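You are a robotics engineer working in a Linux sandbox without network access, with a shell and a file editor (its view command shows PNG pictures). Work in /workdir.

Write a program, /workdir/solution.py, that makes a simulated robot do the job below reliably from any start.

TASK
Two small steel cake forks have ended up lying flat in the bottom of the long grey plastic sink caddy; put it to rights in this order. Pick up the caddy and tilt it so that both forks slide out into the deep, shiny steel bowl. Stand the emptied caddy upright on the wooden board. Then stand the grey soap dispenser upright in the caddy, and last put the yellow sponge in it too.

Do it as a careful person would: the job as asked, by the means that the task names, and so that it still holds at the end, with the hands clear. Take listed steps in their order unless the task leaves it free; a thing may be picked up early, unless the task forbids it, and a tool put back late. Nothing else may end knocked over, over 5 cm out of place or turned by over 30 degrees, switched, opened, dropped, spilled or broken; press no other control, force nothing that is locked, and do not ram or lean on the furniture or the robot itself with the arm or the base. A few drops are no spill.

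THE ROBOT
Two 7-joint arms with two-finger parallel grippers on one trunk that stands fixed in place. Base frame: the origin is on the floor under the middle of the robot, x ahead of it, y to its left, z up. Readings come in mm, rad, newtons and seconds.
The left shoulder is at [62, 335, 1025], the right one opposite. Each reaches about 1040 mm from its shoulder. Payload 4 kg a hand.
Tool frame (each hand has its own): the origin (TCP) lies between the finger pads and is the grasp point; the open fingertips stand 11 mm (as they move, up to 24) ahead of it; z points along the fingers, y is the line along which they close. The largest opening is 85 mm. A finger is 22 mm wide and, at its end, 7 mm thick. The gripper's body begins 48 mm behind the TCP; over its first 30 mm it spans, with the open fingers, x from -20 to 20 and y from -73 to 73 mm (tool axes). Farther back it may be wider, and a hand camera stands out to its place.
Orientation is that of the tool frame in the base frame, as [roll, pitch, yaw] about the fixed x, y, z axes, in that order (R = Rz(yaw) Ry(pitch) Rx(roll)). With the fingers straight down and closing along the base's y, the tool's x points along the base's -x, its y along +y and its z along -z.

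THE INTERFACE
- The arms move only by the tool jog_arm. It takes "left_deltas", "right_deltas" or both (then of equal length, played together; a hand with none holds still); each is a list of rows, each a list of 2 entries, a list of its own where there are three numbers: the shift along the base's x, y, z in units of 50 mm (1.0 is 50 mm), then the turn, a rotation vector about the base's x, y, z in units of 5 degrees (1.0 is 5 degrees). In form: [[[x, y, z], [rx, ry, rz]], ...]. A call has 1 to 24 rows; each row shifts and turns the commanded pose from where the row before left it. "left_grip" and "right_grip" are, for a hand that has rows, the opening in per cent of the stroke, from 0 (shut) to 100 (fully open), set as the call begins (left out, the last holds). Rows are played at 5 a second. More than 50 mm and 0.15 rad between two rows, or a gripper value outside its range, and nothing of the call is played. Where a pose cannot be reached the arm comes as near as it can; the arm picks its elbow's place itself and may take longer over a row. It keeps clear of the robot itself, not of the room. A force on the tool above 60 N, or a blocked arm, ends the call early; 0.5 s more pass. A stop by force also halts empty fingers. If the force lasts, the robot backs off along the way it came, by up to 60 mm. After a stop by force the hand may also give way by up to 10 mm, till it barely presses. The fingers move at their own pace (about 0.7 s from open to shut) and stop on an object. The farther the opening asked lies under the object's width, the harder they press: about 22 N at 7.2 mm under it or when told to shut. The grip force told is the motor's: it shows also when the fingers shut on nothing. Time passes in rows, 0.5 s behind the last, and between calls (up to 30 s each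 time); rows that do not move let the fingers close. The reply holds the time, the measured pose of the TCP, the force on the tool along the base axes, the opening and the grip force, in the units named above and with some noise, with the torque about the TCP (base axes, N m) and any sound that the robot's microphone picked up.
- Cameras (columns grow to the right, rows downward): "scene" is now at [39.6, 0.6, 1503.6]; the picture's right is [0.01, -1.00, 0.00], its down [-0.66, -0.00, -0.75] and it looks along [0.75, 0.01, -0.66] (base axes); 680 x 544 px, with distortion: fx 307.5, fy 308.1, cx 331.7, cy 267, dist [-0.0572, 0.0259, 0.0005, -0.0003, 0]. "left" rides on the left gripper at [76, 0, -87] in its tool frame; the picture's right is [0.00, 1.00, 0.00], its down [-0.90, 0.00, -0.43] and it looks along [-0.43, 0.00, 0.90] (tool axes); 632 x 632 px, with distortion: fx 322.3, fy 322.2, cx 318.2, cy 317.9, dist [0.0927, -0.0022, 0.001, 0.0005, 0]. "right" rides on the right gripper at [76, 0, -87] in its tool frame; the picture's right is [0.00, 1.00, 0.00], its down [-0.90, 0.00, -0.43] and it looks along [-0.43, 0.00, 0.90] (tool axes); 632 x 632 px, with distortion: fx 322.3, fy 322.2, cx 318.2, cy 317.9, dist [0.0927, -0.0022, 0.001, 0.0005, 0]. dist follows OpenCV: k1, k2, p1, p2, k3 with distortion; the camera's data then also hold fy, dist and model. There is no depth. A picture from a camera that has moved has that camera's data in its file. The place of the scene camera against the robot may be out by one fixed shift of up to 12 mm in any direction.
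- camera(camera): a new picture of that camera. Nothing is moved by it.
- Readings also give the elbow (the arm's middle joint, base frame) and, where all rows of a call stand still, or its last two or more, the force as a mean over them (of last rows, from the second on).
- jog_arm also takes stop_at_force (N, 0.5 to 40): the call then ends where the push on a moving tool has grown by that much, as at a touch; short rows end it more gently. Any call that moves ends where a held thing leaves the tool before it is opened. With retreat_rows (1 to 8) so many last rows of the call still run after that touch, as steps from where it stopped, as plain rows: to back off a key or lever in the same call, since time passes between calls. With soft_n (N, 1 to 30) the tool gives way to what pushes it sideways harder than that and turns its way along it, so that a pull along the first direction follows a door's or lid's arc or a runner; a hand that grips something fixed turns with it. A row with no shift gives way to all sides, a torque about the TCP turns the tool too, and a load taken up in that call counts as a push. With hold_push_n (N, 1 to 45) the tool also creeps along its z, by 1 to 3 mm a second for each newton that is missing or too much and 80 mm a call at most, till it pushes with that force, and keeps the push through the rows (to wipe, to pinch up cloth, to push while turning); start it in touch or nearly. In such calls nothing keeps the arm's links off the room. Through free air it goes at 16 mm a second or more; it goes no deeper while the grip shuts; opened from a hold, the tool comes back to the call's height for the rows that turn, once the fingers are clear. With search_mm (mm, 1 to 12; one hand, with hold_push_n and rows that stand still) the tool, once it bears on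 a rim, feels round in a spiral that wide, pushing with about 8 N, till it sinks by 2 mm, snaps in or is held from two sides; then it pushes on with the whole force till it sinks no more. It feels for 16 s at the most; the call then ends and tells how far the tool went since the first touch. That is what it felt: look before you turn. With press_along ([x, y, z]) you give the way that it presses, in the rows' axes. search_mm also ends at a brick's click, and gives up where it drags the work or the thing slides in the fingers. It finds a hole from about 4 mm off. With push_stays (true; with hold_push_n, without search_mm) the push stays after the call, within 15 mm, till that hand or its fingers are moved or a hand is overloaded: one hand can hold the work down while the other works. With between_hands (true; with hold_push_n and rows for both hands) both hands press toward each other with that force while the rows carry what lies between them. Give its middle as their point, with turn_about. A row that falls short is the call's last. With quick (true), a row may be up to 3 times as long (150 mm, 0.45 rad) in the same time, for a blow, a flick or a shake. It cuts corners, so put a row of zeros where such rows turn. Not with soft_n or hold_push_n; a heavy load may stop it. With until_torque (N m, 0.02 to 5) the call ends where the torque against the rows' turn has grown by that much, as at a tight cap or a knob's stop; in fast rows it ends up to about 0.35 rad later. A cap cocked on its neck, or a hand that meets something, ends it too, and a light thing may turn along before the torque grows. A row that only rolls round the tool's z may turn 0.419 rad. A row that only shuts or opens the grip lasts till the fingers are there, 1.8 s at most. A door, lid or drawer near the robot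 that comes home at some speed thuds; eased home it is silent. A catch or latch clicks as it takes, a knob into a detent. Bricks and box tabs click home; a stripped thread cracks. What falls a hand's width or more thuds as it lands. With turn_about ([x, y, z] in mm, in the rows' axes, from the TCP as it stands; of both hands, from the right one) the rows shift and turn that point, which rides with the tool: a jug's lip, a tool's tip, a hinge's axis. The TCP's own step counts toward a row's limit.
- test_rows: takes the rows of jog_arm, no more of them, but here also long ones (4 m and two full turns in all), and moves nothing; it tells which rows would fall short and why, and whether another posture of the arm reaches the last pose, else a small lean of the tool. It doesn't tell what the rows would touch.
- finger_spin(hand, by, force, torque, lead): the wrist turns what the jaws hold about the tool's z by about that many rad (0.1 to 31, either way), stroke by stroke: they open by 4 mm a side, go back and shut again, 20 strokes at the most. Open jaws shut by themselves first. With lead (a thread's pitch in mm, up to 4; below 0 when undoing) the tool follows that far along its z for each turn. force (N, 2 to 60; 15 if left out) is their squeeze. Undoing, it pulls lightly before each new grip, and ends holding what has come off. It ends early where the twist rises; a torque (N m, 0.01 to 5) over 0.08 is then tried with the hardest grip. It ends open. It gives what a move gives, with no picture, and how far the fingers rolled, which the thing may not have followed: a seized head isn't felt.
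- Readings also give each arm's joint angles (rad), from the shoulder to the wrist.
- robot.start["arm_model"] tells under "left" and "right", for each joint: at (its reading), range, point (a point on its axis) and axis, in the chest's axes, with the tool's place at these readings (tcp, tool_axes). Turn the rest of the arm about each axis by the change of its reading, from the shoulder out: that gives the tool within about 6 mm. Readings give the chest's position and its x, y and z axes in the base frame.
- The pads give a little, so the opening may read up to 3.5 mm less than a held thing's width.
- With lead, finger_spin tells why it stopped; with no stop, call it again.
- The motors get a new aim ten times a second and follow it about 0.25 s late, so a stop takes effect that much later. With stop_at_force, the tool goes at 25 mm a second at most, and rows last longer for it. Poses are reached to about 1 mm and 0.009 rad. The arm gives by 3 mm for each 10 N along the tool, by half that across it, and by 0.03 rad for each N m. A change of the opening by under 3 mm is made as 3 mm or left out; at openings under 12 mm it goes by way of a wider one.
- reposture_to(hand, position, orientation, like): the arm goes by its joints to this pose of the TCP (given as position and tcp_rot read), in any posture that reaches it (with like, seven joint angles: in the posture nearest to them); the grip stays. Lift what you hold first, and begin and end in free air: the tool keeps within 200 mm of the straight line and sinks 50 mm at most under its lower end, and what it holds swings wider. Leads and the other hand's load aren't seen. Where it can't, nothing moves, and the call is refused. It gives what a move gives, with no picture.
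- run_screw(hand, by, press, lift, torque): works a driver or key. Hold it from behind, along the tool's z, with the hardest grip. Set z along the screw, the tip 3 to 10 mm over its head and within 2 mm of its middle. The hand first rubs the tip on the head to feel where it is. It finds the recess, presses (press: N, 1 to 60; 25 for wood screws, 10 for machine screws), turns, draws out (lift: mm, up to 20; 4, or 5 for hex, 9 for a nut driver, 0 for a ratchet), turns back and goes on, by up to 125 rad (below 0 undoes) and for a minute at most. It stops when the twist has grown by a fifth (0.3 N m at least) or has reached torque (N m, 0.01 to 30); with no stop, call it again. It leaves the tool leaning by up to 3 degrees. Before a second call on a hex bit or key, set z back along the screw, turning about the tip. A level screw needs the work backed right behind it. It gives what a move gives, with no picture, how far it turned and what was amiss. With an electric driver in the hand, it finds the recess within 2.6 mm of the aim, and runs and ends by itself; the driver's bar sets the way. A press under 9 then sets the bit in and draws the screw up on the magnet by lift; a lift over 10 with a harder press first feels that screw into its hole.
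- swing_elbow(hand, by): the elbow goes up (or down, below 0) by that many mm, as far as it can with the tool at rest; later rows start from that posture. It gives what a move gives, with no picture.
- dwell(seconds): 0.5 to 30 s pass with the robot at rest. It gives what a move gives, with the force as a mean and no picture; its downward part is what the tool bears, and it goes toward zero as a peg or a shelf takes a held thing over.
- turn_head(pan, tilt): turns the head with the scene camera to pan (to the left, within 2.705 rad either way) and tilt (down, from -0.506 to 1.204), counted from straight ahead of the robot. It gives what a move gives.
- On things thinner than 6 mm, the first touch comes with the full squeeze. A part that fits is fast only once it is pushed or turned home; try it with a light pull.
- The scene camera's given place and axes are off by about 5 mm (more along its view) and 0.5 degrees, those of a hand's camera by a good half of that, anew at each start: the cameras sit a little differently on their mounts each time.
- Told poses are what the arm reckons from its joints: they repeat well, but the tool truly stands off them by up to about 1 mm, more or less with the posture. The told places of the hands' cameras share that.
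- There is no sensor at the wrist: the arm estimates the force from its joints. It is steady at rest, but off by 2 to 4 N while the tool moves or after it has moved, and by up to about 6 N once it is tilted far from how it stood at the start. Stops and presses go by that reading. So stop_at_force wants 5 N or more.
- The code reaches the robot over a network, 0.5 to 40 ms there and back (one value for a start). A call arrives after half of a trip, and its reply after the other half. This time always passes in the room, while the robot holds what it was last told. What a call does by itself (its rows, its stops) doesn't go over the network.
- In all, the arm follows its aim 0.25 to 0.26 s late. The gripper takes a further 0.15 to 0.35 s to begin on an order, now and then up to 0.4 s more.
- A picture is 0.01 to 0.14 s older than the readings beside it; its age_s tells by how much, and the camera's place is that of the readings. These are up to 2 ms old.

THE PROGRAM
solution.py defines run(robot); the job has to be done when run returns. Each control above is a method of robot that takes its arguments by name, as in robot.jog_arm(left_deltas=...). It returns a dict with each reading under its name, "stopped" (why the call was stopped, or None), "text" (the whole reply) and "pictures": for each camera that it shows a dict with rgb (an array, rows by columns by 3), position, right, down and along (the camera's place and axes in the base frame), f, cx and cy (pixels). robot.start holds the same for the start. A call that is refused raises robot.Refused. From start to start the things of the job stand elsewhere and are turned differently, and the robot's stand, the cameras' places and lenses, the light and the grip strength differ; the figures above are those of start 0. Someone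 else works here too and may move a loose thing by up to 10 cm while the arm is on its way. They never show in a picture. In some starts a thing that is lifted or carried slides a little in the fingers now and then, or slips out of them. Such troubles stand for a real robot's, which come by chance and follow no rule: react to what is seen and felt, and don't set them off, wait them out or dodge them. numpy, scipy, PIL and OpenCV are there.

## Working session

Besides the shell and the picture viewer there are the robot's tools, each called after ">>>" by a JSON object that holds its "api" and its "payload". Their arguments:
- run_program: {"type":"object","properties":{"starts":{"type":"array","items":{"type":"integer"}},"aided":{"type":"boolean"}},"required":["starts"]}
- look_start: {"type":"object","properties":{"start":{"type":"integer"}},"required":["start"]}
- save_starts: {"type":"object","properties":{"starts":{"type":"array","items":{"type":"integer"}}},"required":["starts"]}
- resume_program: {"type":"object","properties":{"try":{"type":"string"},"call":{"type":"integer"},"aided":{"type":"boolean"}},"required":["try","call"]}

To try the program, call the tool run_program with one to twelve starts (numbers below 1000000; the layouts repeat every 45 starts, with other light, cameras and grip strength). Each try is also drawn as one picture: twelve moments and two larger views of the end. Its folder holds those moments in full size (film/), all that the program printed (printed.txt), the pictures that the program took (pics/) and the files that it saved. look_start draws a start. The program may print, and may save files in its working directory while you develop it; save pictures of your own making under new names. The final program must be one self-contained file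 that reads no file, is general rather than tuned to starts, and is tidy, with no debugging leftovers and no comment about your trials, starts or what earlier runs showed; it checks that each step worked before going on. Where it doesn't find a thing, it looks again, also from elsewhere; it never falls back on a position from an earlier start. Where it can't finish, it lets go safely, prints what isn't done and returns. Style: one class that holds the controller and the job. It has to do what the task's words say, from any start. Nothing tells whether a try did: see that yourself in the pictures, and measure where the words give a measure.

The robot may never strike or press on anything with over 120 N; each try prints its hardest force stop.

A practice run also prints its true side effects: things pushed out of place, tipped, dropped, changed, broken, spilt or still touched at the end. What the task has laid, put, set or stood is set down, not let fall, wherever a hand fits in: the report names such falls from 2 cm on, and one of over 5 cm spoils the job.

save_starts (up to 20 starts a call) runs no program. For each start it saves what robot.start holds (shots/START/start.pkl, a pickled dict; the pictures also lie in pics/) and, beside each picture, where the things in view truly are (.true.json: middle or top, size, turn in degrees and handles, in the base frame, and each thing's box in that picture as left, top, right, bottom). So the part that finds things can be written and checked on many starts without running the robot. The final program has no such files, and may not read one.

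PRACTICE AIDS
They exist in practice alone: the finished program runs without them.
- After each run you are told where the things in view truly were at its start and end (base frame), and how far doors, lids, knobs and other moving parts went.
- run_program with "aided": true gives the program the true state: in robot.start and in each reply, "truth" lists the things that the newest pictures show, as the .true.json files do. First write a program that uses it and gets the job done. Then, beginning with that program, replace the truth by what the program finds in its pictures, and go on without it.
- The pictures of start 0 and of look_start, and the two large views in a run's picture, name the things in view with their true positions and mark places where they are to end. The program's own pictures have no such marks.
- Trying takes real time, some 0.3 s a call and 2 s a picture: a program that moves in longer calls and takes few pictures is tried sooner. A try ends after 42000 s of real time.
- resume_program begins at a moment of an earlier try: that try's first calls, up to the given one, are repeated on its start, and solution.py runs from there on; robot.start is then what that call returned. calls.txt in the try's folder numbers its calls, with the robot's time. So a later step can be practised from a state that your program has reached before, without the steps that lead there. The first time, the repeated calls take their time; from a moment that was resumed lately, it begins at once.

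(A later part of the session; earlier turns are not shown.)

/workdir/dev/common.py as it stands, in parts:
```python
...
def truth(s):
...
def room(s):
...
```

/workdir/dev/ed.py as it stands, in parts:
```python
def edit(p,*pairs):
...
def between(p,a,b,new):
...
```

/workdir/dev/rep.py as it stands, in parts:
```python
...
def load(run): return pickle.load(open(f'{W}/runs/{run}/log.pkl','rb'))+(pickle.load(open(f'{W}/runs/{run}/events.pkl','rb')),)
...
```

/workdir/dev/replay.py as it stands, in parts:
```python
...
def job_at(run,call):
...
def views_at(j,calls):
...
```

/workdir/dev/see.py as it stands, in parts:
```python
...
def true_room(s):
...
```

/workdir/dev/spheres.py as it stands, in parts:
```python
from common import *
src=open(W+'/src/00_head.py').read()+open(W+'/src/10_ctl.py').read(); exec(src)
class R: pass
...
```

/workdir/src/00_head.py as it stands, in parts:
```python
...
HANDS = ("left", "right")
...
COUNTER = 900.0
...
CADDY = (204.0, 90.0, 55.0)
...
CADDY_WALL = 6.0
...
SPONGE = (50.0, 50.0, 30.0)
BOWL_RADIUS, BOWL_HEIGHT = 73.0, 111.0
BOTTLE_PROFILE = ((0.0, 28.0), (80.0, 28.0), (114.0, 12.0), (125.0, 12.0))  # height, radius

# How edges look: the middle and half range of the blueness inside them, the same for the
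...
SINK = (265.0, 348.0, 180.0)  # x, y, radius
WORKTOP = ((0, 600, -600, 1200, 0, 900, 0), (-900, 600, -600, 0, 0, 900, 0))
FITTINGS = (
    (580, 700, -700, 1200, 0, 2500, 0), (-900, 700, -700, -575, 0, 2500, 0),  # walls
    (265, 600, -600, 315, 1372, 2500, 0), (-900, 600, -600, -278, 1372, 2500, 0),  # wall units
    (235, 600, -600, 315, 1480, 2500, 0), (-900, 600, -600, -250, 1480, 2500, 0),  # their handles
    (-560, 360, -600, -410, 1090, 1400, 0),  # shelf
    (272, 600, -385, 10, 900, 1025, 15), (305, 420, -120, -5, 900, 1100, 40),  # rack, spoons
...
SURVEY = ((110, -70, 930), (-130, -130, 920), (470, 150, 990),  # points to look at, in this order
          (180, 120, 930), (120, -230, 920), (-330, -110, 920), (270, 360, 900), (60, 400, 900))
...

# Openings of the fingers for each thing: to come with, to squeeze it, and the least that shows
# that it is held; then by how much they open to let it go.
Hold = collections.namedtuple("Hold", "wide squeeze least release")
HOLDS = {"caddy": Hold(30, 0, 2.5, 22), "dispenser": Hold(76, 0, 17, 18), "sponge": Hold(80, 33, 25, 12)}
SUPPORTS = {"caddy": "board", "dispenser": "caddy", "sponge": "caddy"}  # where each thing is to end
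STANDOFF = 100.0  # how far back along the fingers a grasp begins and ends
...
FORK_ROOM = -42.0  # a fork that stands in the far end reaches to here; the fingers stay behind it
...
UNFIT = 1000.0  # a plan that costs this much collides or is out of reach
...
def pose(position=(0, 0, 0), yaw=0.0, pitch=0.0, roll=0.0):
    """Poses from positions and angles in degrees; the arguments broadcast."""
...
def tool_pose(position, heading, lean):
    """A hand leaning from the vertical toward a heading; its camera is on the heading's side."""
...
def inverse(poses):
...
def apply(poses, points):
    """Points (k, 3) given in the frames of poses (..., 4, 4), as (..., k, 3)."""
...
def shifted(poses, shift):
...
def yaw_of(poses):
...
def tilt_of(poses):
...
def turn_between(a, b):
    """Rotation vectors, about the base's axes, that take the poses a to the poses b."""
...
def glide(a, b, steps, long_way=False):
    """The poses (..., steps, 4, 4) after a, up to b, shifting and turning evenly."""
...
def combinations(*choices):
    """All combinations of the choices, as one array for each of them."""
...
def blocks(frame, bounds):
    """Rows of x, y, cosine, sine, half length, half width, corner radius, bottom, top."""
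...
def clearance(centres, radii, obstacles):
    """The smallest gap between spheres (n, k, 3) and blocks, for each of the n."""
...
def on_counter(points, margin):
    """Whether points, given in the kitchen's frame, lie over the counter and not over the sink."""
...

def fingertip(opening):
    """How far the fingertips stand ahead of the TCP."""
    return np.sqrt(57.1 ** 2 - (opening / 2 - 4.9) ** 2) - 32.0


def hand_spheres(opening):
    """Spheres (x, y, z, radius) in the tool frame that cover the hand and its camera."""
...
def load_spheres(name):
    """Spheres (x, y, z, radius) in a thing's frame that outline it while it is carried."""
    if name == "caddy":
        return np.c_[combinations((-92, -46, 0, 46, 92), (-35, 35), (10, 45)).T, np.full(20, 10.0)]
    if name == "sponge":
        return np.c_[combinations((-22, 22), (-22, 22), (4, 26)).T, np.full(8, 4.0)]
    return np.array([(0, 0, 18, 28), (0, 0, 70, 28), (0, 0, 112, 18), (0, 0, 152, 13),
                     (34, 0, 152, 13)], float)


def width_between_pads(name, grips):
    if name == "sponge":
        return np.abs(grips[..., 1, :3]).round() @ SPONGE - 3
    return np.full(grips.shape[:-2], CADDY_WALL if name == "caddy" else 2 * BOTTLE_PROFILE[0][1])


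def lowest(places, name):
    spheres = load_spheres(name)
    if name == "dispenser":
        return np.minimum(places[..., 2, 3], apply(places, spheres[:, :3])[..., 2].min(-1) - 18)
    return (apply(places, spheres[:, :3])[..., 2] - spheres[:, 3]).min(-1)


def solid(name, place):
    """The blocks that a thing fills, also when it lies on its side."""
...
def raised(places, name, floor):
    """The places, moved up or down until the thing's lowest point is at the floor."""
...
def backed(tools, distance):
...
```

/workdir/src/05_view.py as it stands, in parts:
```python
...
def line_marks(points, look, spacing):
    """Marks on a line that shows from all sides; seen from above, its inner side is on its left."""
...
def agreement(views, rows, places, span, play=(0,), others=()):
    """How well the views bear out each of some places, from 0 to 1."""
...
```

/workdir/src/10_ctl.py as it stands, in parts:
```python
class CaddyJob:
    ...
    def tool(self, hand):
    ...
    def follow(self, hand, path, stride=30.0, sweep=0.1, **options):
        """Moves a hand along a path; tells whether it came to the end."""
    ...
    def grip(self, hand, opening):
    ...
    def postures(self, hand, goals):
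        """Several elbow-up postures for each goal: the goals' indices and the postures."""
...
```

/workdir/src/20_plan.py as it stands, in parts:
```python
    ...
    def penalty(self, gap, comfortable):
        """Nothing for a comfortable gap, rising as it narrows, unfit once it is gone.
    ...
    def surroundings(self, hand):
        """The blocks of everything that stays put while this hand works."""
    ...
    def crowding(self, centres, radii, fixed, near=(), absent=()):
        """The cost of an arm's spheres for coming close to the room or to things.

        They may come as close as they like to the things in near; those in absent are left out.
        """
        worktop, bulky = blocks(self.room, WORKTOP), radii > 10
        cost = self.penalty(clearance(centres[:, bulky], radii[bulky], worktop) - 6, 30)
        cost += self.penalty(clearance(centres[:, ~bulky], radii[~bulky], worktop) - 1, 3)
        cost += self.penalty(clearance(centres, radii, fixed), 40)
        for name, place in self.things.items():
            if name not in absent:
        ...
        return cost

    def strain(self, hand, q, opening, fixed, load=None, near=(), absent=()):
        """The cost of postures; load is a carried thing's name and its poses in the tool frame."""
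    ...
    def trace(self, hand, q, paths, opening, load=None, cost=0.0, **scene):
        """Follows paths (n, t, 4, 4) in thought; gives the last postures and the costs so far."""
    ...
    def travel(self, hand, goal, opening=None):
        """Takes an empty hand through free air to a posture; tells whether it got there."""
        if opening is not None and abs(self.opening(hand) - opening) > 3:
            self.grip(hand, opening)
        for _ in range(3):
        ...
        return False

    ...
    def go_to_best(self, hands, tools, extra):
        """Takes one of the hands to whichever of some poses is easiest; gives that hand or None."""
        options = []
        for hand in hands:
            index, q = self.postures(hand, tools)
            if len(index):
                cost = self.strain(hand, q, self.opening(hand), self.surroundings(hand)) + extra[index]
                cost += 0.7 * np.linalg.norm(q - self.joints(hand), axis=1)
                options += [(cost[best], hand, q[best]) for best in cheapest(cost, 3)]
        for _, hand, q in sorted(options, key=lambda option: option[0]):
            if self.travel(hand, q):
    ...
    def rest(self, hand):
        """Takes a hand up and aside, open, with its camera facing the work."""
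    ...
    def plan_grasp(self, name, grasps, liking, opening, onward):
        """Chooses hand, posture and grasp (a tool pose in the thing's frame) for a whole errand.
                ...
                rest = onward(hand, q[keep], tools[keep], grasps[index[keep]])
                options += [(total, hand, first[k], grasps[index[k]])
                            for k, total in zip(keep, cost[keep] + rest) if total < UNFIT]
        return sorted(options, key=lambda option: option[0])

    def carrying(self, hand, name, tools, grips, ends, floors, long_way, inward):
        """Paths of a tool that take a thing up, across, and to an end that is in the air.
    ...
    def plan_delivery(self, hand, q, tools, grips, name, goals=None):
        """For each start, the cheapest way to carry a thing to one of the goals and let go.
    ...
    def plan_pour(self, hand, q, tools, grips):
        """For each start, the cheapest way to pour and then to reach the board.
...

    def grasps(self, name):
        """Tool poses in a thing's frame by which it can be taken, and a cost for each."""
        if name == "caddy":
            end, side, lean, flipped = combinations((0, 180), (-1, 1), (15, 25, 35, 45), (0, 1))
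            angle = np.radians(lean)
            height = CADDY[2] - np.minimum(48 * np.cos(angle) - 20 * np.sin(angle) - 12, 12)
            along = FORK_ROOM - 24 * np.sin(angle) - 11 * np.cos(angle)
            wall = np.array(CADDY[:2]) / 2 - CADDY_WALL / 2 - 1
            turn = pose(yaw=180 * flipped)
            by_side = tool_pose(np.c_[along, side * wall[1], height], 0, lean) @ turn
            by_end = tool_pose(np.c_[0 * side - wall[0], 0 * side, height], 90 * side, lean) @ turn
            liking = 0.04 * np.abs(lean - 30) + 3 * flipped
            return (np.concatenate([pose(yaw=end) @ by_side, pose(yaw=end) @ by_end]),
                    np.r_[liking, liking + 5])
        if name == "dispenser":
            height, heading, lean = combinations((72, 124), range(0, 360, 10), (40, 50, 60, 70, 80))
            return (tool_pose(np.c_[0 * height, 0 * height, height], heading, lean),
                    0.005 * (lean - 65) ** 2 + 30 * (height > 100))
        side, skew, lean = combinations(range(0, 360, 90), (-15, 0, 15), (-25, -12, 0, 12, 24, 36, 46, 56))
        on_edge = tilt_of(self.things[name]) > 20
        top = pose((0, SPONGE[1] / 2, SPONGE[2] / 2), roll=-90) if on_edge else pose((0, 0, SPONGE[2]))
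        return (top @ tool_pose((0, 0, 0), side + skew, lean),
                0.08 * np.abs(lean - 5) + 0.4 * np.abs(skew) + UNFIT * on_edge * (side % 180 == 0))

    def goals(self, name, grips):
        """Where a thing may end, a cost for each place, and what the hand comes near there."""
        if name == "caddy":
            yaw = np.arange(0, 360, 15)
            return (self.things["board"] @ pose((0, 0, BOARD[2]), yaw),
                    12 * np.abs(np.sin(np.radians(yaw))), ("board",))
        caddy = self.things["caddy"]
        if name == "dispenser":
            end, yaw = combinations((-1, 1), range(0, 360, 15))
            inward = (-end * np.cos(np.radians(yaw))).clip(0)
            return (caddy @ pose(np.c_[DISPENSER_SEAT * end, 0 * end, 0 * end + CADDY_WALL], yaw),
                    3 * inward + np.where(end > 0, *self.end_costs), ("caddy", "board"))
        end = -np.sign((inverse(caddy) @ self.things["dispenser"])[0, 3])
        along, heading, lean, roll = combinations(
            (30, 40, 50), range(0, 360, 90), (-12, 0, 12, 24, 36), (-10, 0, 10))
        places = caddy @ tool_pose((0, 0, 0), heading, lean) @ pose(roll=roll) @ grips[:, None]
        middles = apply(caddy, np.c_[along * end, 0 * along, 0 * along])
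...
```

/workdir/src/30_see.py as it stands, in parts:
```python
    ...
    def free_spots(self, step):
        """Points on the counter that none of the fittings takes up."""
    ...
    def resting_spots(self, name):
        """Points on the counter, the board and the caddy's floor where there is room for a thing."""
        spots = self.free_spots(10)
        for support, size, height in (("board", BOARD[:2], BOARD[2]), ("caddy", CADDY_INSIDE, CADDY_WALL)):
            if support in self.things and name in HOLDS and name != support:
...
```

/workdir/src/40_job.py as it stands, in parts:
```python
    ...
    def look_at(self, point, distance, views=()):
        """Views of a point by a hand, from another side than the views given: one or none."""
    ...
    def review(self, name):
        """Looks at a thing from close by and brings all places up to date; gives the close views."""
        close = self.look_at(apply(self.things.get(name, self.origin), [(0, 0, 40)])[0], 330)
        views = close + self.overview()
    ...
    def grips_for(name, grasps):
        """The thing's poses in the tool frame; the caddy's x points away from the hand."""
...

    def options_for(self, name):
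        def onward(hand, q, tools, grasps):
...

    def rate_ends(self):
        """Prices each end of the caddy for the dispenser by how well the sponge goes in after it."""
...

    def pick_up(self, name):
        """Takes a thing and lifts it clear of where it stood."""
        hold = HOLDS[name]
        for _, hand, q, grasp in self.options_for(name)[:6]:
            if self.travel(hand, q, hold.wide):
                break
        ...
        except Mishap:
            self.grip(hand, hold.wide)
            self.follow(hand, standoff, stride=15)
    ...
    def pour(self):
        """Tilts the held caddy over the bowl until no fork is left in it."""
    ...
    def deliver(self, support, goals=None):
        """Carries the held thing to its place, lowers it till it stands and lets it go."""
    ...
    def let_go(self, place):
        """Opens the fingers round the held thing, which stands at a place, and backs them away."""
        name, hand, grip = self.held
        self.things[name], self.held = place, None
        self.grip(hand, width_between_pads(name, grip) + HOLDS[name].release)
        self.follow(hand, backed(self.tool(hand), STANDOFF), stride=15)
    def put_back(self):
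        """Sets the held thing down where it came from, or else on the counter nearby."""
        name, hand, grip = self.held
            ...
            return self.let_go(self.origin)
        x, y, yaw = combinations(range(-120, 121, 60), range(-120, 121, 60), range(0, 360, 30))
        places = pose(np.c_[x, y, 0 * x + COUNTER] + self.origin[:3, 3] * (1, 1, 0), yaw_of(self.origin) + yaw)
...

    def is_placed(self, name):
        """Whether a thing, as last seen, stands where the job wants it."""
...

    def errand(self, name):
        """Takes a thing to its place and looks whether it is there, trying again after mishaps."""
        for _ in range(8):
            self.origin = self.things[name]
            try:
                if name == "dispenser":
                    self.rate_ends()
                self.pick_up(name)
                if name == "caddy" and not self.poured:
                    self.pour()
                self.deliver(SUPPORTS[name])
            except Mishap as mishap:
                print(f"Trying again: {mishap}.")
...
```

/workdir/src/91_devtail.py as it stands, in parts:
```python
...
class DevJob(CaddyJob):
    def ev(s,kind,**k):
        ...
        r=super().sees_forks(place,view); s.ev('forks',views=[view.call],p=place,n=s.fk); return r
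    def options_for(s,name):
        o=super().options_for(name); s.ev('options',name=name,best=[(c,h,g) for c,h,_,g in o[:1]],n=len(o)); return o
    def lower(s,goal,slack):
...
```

View /workdir/pics/z.png

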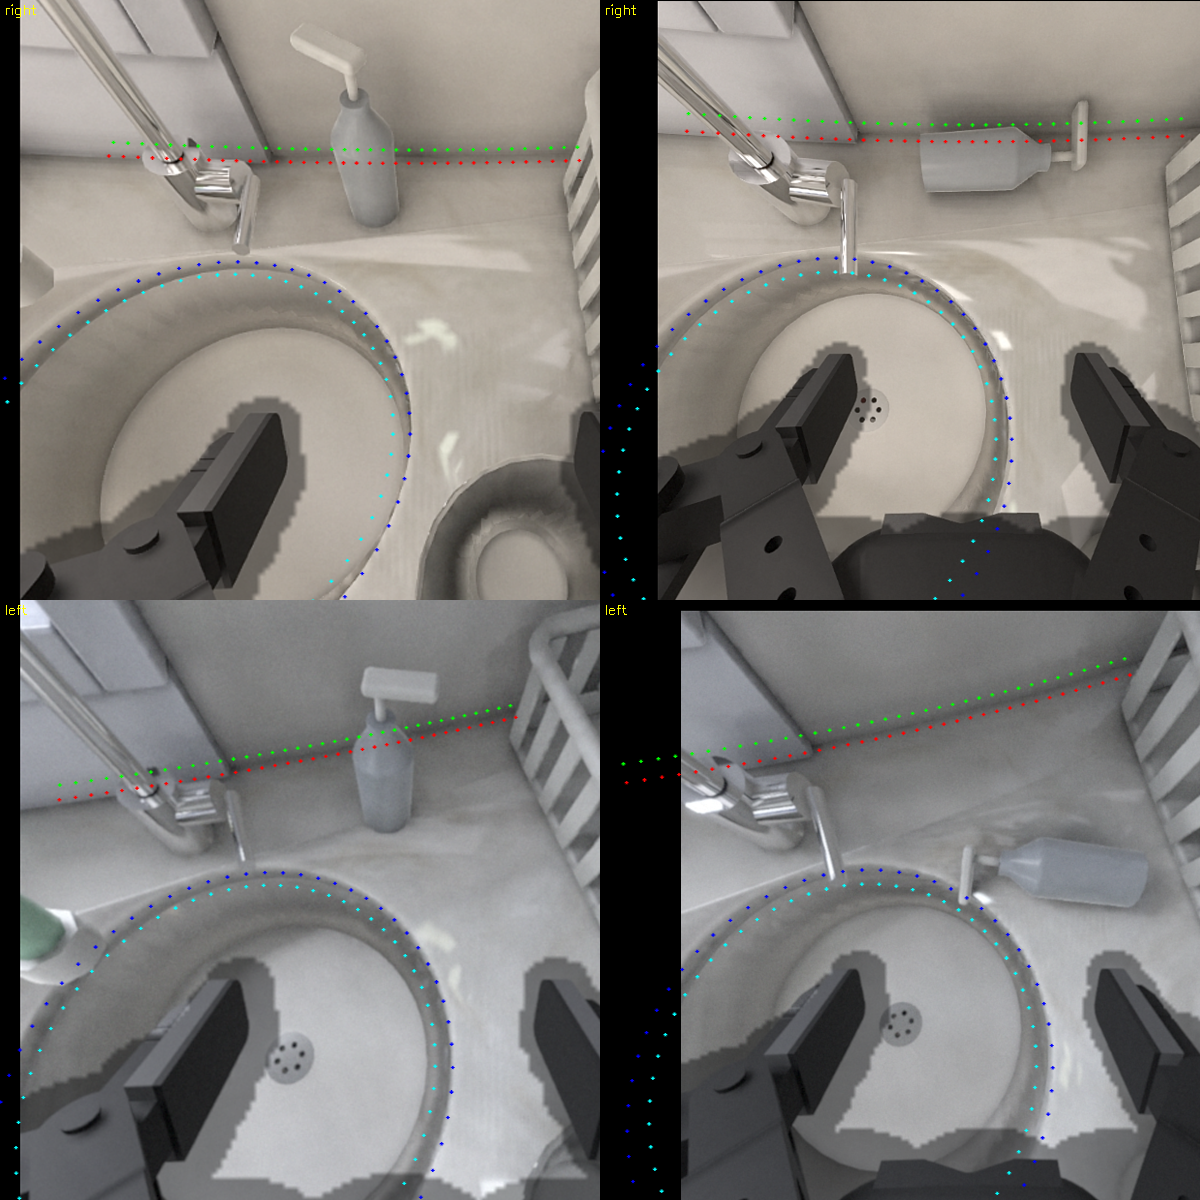

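```bash
cd /workdir/dev && export OMP_NUM_THREADS=1; cat > t3.py <<'EOF'
from replay import *
a=np.radians(np.arange(0,361,6)); out=0
RS=np.arange(150,182,2); ZS=np.arange(680,840,4)
for run in ('012_start51','012_start54','012_start57'):
    log,notes,E=load(run); j=job_at(run,max(notes)); R=j.room
    cs=[i for i,n in notes.items() if 'look_at' in n['stack']]
    V=views_at(j,[cs[2],[c for c in cs if c>100][0]])
    out=out+np.array([agreement(V,np.array(line_marks(np.c_[265+r*np.cos(a),348+r*np.sin(a),0*a],'light',20)),R@pose(np.c_[0*ZS,0*ZS,ZS]),2) for r in RS])/3
for k in np.argsort(-out.ravel())[:6]: print(RS[k//len(ZS)],ZS[k%len(ZS)],out.ravel()[k].round(2))
D=np.array([apply(inverse(true_room(s)),[truth(s)['washing-up liquid dispenser']['centre']])[0][:2] for s in range(35)]).round().astype(int)
print(D.tolist()); print([s for s in range(35) if yaw_of(true_room(s))<1])
EOF
python t3.py; cat common.py | head -30
```

```text
162 772 0.52
162 768 0.51
164 768 0.51
162 764 0.5
164 764 0.5
160 776 0.5
[[444, 172], [495, 137], [454, 124], [516, 191], [471, 236], [260, 85], [513, 209], [297, 85], [442, 179], [479, 168], [448, 203], [487, 170], [368, 103], [491, 209], [493, 132], [447, 209], [513, 119], [508, 151], [474, 123], [507, 277], [330, 109], [459, 161], [482, 138], [390, 116], [519, 102], [266, 126], [507, 110], [212, 105], [479, 146], [497, 210], [275, 72], [540, 143], [532, 86], [443, 156], [516, 176]]
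[1, 3, 4, 6, 14, 16, 17, 22, 24, 25, 29, 30, 31, 32, 34]
import json,pickle,os,sys
import numpy as np, cv2
W='/workdir'
def truth(s):
    T={}
    for c in ['scene','left','right']:
        j=json.load(open(f'{W}/shots/{s}/pics/000_{c}.true.json'))
        for t in j['things']:
            if 'centre' in t: T[t['name']]=t
    return T
def start(s): return pickle.load(open(f'{W}/shots/{s}/start.pkl','rb'))
def Rz(a): c,s=np.cos(a),np.sin(a); return np.array([[c,-s,0],[s,c,0],[0,0,1.]])
def room(s):
    "returns R,t with p_room=R p+t"
    sp=truth(s)['dish sponge']['centre']
    if sp[1]>-500: return Rz(-np.pi/4),np.zeros(3)
    return np.eye(3),np.array([450-sp[0],0,0.])
def loadpic(path):
    p=json.load(open(path[:-4]+'.json')); p['rgb']=cv2.imread(path)[:,:,::-1].copy()
    for k in('position','right','down','along','dist'): p[k]=np.array(p[k],float)
    return p
def proj(p,P):
    P=np.asarray(P,float); d=P-p['position']
    z=d@p['along']; x=d@p['right']/z; y=d@p['down']/z
    k1,k2,p1,p2,k3=p['dist']; r2=x*x+y*y; f=1+k1*r2+k2*r2*r2+k3*r2**3
    xd=x*f+2*p1*x*y+p2*(r2+2*x*x); yd=y*f+p1*(r2+2*y*y)+2*p2*x*y
    u=np.stack([p['f']*xd+p['cx'],p['fy']*yd+p['cy']],-1)
    u[(z<1)|(r2>3)]=-1e4
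    return u
def ray(p,uv):
```

```bash
cd /workdir/dev && export OMP_NUM_THREADS=1; cp -r ../src /tmp/src_012; python - <<'EOF'
from ed import *
edit('src/00_head.py',
("WORKTOP = ((0, 600, -600, 1200, 0, 900, 0), (-900, 600, -600, 0, 0, 900, 0))\n","BASIN_RADIUS, BASIN_FLOOR = 163.0, 770.0\n"),
("    (580, 700, -700, 1200, 0, 2500, 0), (-900, 700, -700, -575, 0, 2500, 0),  # walls\n","    (585, 700, -700, 1200, 0, 2500, 0), (-900, 700, -700, -575, 0, 2500, 0),  # walls\n    (574, 700, 280, 1200, 0, 2500, 0),  # window\n"),
('''Hold = collections.namedtuple("Hold", "wide squeeze least release")
HOLDS = {"caddy": Hold(30, 0, 2.5, 22), "dispenser": Hold(76, 0, 17, 18), "sponge": Hold(80, 33, 25, 12)}
''','''Hold = collections.namedtuple("Hold", "squeeze least release")
HOLDS = {"caddy": Hold(0, 2.5, 22), "dispenser": Hold(0, 17, 18), "sponge": Hold(33, 25, 12)}
'''),
("""# Openings of the fingers for each thing: to come with, to squeeze it, and the least that shows
# that it is held; then by how much they open to let it go.""","""# Openings of the fingers for each thing: to squeeze it, and the least that shows that it is held;
# then by how much they open to let it go."""),
("BOTTLE_PROFILE = ((0.0, 28.0), (80.0, 28.0), (114.0, 12.0), (125.0, 12.0))  # height, radius\n","BOTTLE_WIDTH, NECK_WIDTH, NECK_HEIGHT = 56.0, 24.0, 124.0\n"),
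('''    return np.full(grips.shape[:-2], CADDY_WALL if name == "caddy" else 2 * BOTTLE_PROFILE[0][1])
''','''    if name == "dispenser":
        return np.where(inverse(grips)[..., 2, 3] > NECK_HEIGHT - 20, NECK_WIDTH, BOTTLE_WIDTH)
    return np.full(grips.shape[:-2], CADDY_WALL)
'''),
('''    spheres = load_spheres(name)
    if name == "dispenser":
        return np.minimum(places[..., 2, 3], apply(places, spheres[:, :3])[..., 2].min(-1) - 18)
''','''    if name == "dispenser":
        ends = apply(places, [(0, 0, 0), (0, 0, 90)])[..., 2]
        return ends.min(-1) - BOTTLE_WIDTH / 2 * np.sin(np.radians(tilt_of(places)))
    spheres = load_spheres(name)
'''),
('''def fingertip(opening):''','''def over_worktop(points):
    """How far points, given in the kitchen's frame, are clear of the worktop and the sink."""
    x, y, z = np.moveaxis(points, -1, 0)
    in_sink = BASIN_RADIUS - np.hypot(x - SINK[0], y - SINK[1])
    aside, above = np.maximum(in_sink, np.minimum(-x, y)), z - COUNTER
    gap = np.hypot(aside.clip(0), above.clip(0)) + np.maximum(aside, above).clip(None, 0)
    return np.where(in_sink > 0, np.minimum(gap, z - BASIN_FLOOR), gap)


def fingertip(opening):'''),
('''    return np.array([(0, 0, 18, 28), (0, 0, 70, 28), (0, 0, 112, 18), (0, 0, 152, 13),
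                     (34, 0, 152, 13)], float)''','''    return np.array([(0, 0, 18, 28), (0, 0, 70, 28), (0, 0, 108, 15), (0, 0, 130, 10), (0, 0, 155, 11),
                     (18, 0, 155, 11), (36, 0, 155, 11)], float)'''),
("NECK_HEIGHT = 56.0, 24.0, 124.0","NECK_HEIGHT = 56.0, 24.0, 124.0"))
edit('src/20_plan.py',
('''        worktop, bulky = blocks(self.room, WORKTOP), radii > 10
        cost = self.penalty(clearance(centres[:, bulky], radii[bulky], worktop) - 6, 30)
        cost += self.penalty(clearance(centres[:, ~bulky], radii[~bulky], worktop) - 1, 3)
''','''        gaps, bulky = over_worktop(apply(inverse(self.room), centres)) - radii, radii > 10
        cost = self.penalty(gaps[:, bulky].min(1) - 6, 30) + self.penalty(gaps[:, ~bulky].min(1) - 1, 3)
'''),
('''        options = []
        for hand in HANDS:
            tools = self.things[name] @ grasps
            index, first = self.postures(hand, backed(tools, STANDOFF))
            if not len(index):
                continue
            tools = tools[index]
''','''        options, spheres = [], hand_spheres(opening)
        for hand in HANDS:
            tools = self.things[name] @ grasps
            rough = self.crowding(apply(tools, spheres[:, :3]), spheres[:, 3], self.surroundings(hand), (name,))
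            fitting = np.flatnonzero(rough + liking < UNFIT)
            index, first = self.postures(hand, backed(tools[fitting], STANDOFF))
            if not len(index):
                continue
            index = fitting[index]
            tools = tools[index]
'''),
("options += [(total, hand, first[k], grasps[index[k]])","options += [(total, hand, first[k], grasps[index[k]], opening)"),
("        return sorted(options, key=lambda option: option[0])\n\n    def carrying","        return options\n\n    def carrying"),
)
between('src/20_plan.py','    def grasps(self, name):','    def goals(','''    def grasps(self, name):
        """Sets of tool poses in a thing's frame by which it can be taken, with costs and opening."""
        tipped = tilt_of(self.things[name]) > 20
        if name == "caddy":
            end, side, lean, flipped = combinations((0, 180), (-1, 1), (15, 25, 35, 45), (0, 1))
            angle = np.radians(lean)
            height = CADDY[2] - np.minimum(48 * np.cos(angle) - 20 * np.sin(angle) - 12, 12)
            along = FORK_ROOM - 24 * np.sin(angle) - 11 * np.cos(angle)
            wall = np.array(CADDY[:2]) / 2 - CADDY_WALL / 2 - 1
            turn = pose(yaw=180 * flipped)
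            by_side = tool_pose(np.c_[along, side * wall[1], height], 0, lean) @ turn
            by_end = tool_pose(np.c_[0 * side - wall[0], 0 * side, height], 90 * side, lean) @ turn
            liking = 0.04 * np.abs(lean - 30) + 3 * flipped
            yield (np.concatenate([pose(yaw=end) @ by_side, pose(yaw=end) @ by_end]),
                   np.r_[liking, liking + 5], 30)
        elif name == "dispenser" and tipped:
            for heights, opening, cost in (((35, 70), 72, 0), ((NECK_HEIGHT - 3,), 44, 10)):
                height, heading, lean, flipped = combinations(heights, range(0, 360, 6), range(40, 141, 10), (0, 1))
                tools = tool_pose(np.c_[0 * height, 0 * height, height], heading, lean) @ pose(yaw=180 * flipped)
                yield backed(tools, 5), cost + 0.05 * np.abs(lean - 65) + 3 * flipped + 3 * (height < 50), opening
        elif name == "dispenser":
            heading, lean = combinations(range(0, 360, 10), (40, 50, 60, 70, 80))
            yield tool_pose((0, 0, 72), heading, lean), 0.005 * (lean - 65) ** 2, 76
            yield tool_pose((0, 0, NECK_HEIGHT), heading, lean), 0.005 * (lean - 65) ** 2 + 30, 60
        else:
            side, skew, lean = combinations(range(0, 360, 90), (-15, 0, 15), (-25, -12, 0, 12, 24, 36, 46, 56))
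            top = pose((0, SPONGE[1] / 2, SPONGE[2] / 2), roll=-90) if tipped else pose((0, 0, SPONGE[2]))
            yield (top @ tool_pose((0, 0, 0), side + skew, lean),
                   0.08 * np.abs(lean - 5) + 0.4 * np.abs(skew) + UNFIT * tipped * (side % 180 == 0), 80)

    def spare_places(self, name):
        """Like goals: open places on the counter where a thing can be left, lying as it came."""
        spheres, spots = load_spheres(name), self.free_spots(50)
        lie = raised(shifted(self.origin, -apply(self.origin, spheres[:, :3]).mean(0)), name, 0)
        places = (pose(spots[:, None], range(0, 360, 30)) @ lie).reshape(-1, 4, 4)
        centres = apply(places, spheres[:, :3])
        obstacles = [blocks(self.room, FITTINGS), *(solid(*thing) for thing in self.things.items() if thing[0] != name)]
        cost = self.penalty(clearance(centres, spheres[:, 3], np.concatenate(obstacles)) - 5, 55)
        cost += UNFIT * ~on_counter(apply(inverse(self.room), centres), 35).all(1)
        cost += np.linalg.norm(places[:, :3, 3] - apply(self.room, SURVEY)[0], axis=1) / 30
        best = np.argsort(cost + self.random.uniform(0, 4, len(cost)))[:120]
        return places[best], cost[best], ()

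''')
between('src/40_job.py','    def options_for(self, name):','    def rate_ends','''    def options_for(self, name, goals=None):
        """Ways to take a thing and do its errand, or bring it to other goals, the best first."""
        def onward(hand, q, tools, grasps):
            if name == "caddy" and not self.poured and not goals:
                return self.plan_pour(hand, q, tools, self.grips_for(name, grasps))[0]
            return self.plan_delivery(hand, q, tools, self.grips_for(name, grasps), name, goals)[0]

        options = []
        for grasps, liking, opening in self.grasps(name):
            tools = self.things[name] @ grasps
            for tried in self.tried:
                liking = liking + 12 * ((np.linalg.norm((tools - tried)[:, :3, 3], axis=1) < 20)
                                        & (np.linalg.norm(turn_between(tried, tools), axis=1) < 0.3))
            options += self.plan_grasp(name, grasps, liking, opening, onward)
        return sorted(options, key=lambda option: option[0])

''')
edit('src/40_job.py',
('''    def pick_up(self, name):
        """Takes a thing and lifts it clear of where it stood."""
        hold = HOLDS[name]
        for _, hand, q, grasp in self.options_for(name)[:6]:
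            if self.travel(hand, q, hold.wide):''','''    def pick_up(self, name, options):
        """Takes a thing in one of some ways and lifts it clear of where it stood."""
        for _, hand, q, grasp, opening in options[:6]:
            if self.travel(hand, q, opening):'''),
("self.grip(hand, hold.wide)","self.grip(hand, opening)"),
('''                self.pick_up(name)
                if name == "caddy" and not self.poured:
                    self.pour()
                self.deliver(SUPPORTS[name])
''','''                self.attempt(name)
'''),
('''                if name == "dispenser":
                    self.rate_ends()
''',''),
('''    def errand(self, name):''','''    def attempt(self, name):
        """Does a thing's errand; if it lies too awkwardly for that, first moves it into the open."""
        self.origin = self.things[name]
        if name == "dispenser":
            self.rate_ends()
        options = self.options_for(name)
        if not options:
            goals = self.spare_places(name)
            self.pick_up(name, self.options_for(name, goals))
            return self.deliver(None, goals)
        self.pick_up(name, options)
        if name == "caddy" and not self.poured:
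            self.pour()
        self.deliver(SUPPORTS[name])

    def errand(self, name):'''),
("            self.origin = self.things[name]\n            try:","            try:"),
("        self.things[name], self.held = place, None\n","        self.things[name], self.origin, self.held = place, place, None\n"),
("close = self.look_at(apply(self.things.get(name, self.origin), [(0, 0, 40)])[0], 330)","close = self.look_at(apply(self.things.get(name, self.origin), [(0, 0, 40)])[0], 330)"),
)
between('src/40_job.py','        x, y, yaw = combinations(range(-120','    def is_placed','''        self.deliver(None, self.spare_places(name))

    def make_safe(self):
        """Sets down what is held, which then has to be found anew, and takes both hands away."""
        if self.held:
            name, hand, _ = self.held
            try:
                self.put_back()
            except Mishap:
                if self.held:
                    drop = lowest(self.things[name], name) - COUNTER
                    self.follow(hand, shifted(self.tool(hand), (0, 0, -drop)), stride=5, stop_at_force=7)
                    self.let_go(self.tool(hand) @ self.held[2])
            self.things.pop(name, None)
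        for hand in HANDS:
            self.rest(hand)

''')
edit('src/40_job.py',('''"""Sets the held thing down where it came from, or else on the counter nearby."""''','''"""Sets the held thing down where it came from, or else on an open part of the counter."""'''))
edit('src/30_see.py',('''        """Points on the counter, the board and the caddy's floor where there is room for a thing."""
        spots = self.free_spots(10)
''','''        """Points on the counter, the board and the floors of sink and caddy where a thing can be."""
        spots = self.free_spots(10)
        if name in HOLDS:
            x, y = combinations(range(-140, 141, 10), range(-140, 141, 10))
            basin = np.c_[x + SINK[0], y + SINK[1], 0 * x + BASIN_FLOOR][np.hypot(x, y) < BASIN_RADIUS - 20]
            spots = np.r_[spots, apply(self.room, basin)]
'''))
edit('src/91_devtail.py',("def options_for(s,name):","def options_for(s,name,goals=None):"),("super().options_for(name); s.ev('options',name=name,best=[(c,h,g) for c,h,_,g in o[:1]]","super().options_for(name,goals); s.ev('options',name=name+'*'*bool(goals),best=[(c,h,g) for c,h,_,g,_ in o[:1]]"))
EOF
cat > t_lie.py <<'EOF'
from replay import *
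rng=np.random.default_rng(int(sys.argv[1])); N=int(sys.argv[2]); OUT=[]
runs=sorted(os.path.basename(r) for r in glob.glob(W+'/runs/01[12]*'))
D=np.array([apply(inverse(true_room(s)),[truth(s)['washing-up liquid dispenser']['centre']])[0][:2] for s in range(35)])
for k in range(N):
    run=runs[rng.integers(len(runs))]; log,notes,E=load(run)
    j=job_at(run,[e['call'] for e in E if e['kind']=='options' and e['name']=='dispenser'][0]); j.poured=True
    sp=load_spheres('dispenser')
    while True:
        a=rng.uniform(0,2*np.pi); c=D[rng.integers(35)]+rng.uniform(20,130)*np.array([np.cos(a),np.sin(a)]); z=900
        sink=np.hypot(*(c-SINK[:2]))<175
        if sink: c=np.array(SINK[:2])+(c-SINK[:2])*rng.uniform(0,.6); z=770
        p=j.room@pose((*c,z),rng.uniform(0,360))@pose((-50,0,28),0,90)@pose(yaw=rng.uniform(55,305))
        C=apply(p,sp[:,:3])[None]
        if clearance(C,sp[:,3],np.r_[blocks(j.room,FITTINGS),solid('bowl',j.things['bowl'])])[0]>0 and (over_worktop(apply(inverse(j.room),C))-sp[:,3]).min()>-1: break
    j.things['dispenser']=j.origin=p; t=time.time()
    o=j.options_for('dispenser'); o2=j.options_for('dispenser',j.spare_places('dispenser')) if not o or o[0][0]>70 else None
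    OUT.append(dict(run=run,p=p,kp=inverse(j.room)@p,c=c,sink=sink,B=abs(yaw_of(j.room))<20,o=o[:1],o2=o2 and o2[:1],t=time.time()-t))
    pickle.dump(OUT,open(f'/tmp/lie{sys.argv[1]}.pkl','wb'))
EOF
cat > t_lie2.py <<'EOF'
from see import *
O=sum([pickle.load(open(f'/tmp/lie{k}.pkl','rb')) for k in(0,1)],[])
for B in(0,1):
  for sink in(0,1):
    R=[o for o in O if o['B']==B and o['sink']==sink]
    print('AB'[B],'sink' if sink else 'top',len(R),'direct',sum(bool(o['o']) for o in R),'staged',sum(not o['o'] and bool(o['o2']) for o in R),'costs',np.percentile([o['o'][0][0] for o in R if o['o']]+[0],(25,50,90)).round(),'t',np.mean([o['t'] for o in R]).round(1))
    print('   fail',[(*o['c'].round().astype(int).tolist(),int(np.degrees(np.arctan2(o['kp'][1,2],o['kp'][0,2])))) for o in R if not o['o'] and not o['o2']])
EOF
(timeout 500 python t_lie.py 0 60 &  timeout 500 python t_lie.py 1 60; wait) 2>&1 | tail; python t_lie2.py
```

```text
A top 72 direct 32 staged 21 costs [ 6. 10. 22.] t 1.2
   fail [(193, 137, 162), (503, 200, 71), (517, 44, -169), (518, 226, 87), (501, 160, 103), (510, 189, -92), (491, 148, -117), (481, 76, 86), (469, 114, 82), (471, 240, 99), (507, 126, -96), (497, 168, -90), (195, -10, -132), (426, 233, 73), (514, 227, 67), (472, 206, -66), (506, 161, -90), (493, 180, 129), (321, 42, -4)]
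A sink 8 direct 8 staged 0 costs [11. 16. 37.] t 1.2
   fail []
B top 37 direct 13 staged 16 costs [ 8. 13. 37.] t 1.5
   fail [(463, 183, -111), (463, 122, 170), (529, 131, -98), (374, 91, 101), (510, 140, -78), (424, 141, 67), (429, 232, 109), (516, 173, 111)]
B sink 3 direct 3 staged 0 costs [ 8. 12. 24.] t 1.9
   fail []
```

```bash
cd /workdir/dev && export OMP_NUM_THREADS=1; cat > t_lie3.py <<'EOF'
from replay import *
O=sum([pickle.load(open(f'/tmp/lie{k}.pkl','rb')) for k in(0,1)],[])
for o in [o for o in O if not o['o'] and not o['o2']]:
    log,notes,E=load(o['run']); j=job_at(o['run'],[e['call'] for e in E if e['kind']=='options' and e['name']=='dispenser'][0]); j.poured=True
    j.things['dispenser']=j.origin=o['p']; s=f"{'AB'[int(o['B'])]} {o['c'].round()} {int(np.degrees(np.arctan2(o['kp'][1,2],o['kp'][0,2]))):5d}"
    for grasps,liking,opening in j.grasps('dispenser'):
        sp=hand_spheres(opening); T=o['p']@grasps; cnt=np.zeros(4,int)
        for hand in HANDS:
            r=j.crowding(apply(T,sp[:,:3]),sp[:,3],j.surroundings(hand),('dispenser',)); F=T[r<UNFIT]; cnt[0]=len(F)
            i,q=j.postures(hand,F); cnt[1]+=len(set(i))
            if len(i): c=j.strain(hand,q,opening,j.surroundings(hand),near=('dispenser',)); cnt[2]+=len(set(i[c<UNFIT]))
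            i,q=j.postures(hand,backed(F,100))
            if len(i): _,c=j.trace(hand,q,glide(backed(F[i],100),F[i],5),opening,near=('dispenser',)); cnt[3]+=len(set(i[c<UNFIT]))
        s+=f' | {cnt}'
    print(s)
EOF
python t_lie3.py
```

```text
A [193. 137.]   162 | [112  38  34  23] | [0 0 0 0]
A [503. 200.]    71 | [125   4   2   1] | [20  0  0  0]
A [517.  44.]  -169 | [0 0 0 0] | [0 0 0 0]
A [518. 226.]    87 | [56  1  0  0] | [3 0 0 0]
A [501. 160.]   103 | [90  3  0  0] | [41  2  1  1]
A [510. 189.]   -92 | [88  2  0  0] | [30  0  0  0]
A [491. 148.]  -117 | [107   0   0   0] | [29  0  0  0]
A [481.  76.]    86 | [62  0  0  0] | [44  0  0  0]
B [463. 183.]  -111 | [140  22  22  18] | [48  5  5  4]
A [469. 114.]    82 | [94  6  0  0] | [51  0  0  0]
A [471. 240.]    99 | [116  14  10   7] | [0 0 0 0]
A [507. 126.]   -96 | [72  0  0  0] | [15  0  0  0]
B [463. 122.]   170 | [151  68  68  70] | [70 26 26 16]
A [497. 168.]   -90 | [88  1  0  0] | [28  0  0  0]
B [529. 131.]   -98 | [26  3  3  3] | [10  0  0  0]
B [374.  91.]   101 | [111  82  82  47] | [72 50 50 19]
A [195. -10.]  -132 | [20  0  0  0] | [50  0  0  0]
A [426. 233.]    73 | [158  26  20  10] | [0 0 0 0]
A [514. 227.]    67 | [102   1   0   0] | [0 0 0 0]
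B [510. 140.]   -78 | [83 14 14 11] | [12  0  0  1]
B [424. 141.]    67 | [144  10  10  11] | [58  0  0  0]
B [429. 232.]   109 | [139  22  22  18] | [0 0 0 0]
A [472. 206.]   -66 | [95  8  6  5] | [43  2  1  1]
B [516. 173.]   111 | [69  0  0  0] | [34  0  0  0]
A [506. 161.]   -90 | [103   2   0   0] | [25  0  0  0]
A [493. 180.]   129 | [101  21  17  16] | [44 10  9  6]
A [321.  42.]    -4 | [0 0 0 0] | [0 0 0 0]
```

```bash
cd /workdir; ls; ls src dev 2>/dev/null; cat build.sh; wc -l src/* solution.py
```

```text
build.sh
dev
pics
runs
shots
solution.py
src
start0
dev:
base.py
cab.py
common.py
data.py
dbg1.py
dbg2.py
dbg3.py
dbg4.py
dbg5.py
dbg6.py
ed.py
fake.py
fitik.py
forks.py
groups.py
hand.py
hand2.py
jumps.py
kin.py
lg.py
lg2.py
log.pkl
meas.py
mont.py
ortho.py
ov.py
overlay.py
plantest.py
rep.py
replay.py
runfake.sh
see.py
spheres.py
summ.py
t1.py
t2.py
t3.py
t_all.py
t_all2.py
t_cal.py
t_close.py
t_col.py
t_collect.py
t_fing.py
t_fk2.py
t_forks.py
t_fp.py
t_learn.py
t_lie.py
t_lie2.py
t_lie3.py
t_miss.py
t_nop.py
t_rep.py
t_rim.py
t_room.py
t_room2.py
t_roomfit.py
t_shape.py
t_show.py
t_slide.py
t_survey.py
t_vw.py
topview.py
v1.py
v2.py
v3.py
v4.py
v5.py
vis.py

src:
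00_head.py
05_view.py
10_ctl.py
20_plan.py
30_aided.py
30_see.py
40_job.py
90_tail.py
91_devtail.py
#!/bin/sh
cd /workdir/src
case $1 in
aided) cat 00_head.py 10_ctl.py 20_plan.py 30_aided.py 40_job.py 91_devtail.py ;;
dev) cat 00_head.py 05_view.py 10_ctl.py 20_plan.py 30_see.py 40_job.py 91_devtail.py ;;
final) cat 00_head.py 05_view.py 10_ctl.py 20_plan.py 30_see.py 40_job.py 90_tail.py ;;
esac > ../solution.py
   320 src/00_head.py
   260 src/05_view.py
   158 src/10_ctl.py
   337 src/20_plan.py
    34 src/30_aided.py
   156 src/30_see.py
   338 src/40_job.py
     3 src/90_tail.py
    38 src/91_devtail.py
  1560 solution.py
  3204 total
```

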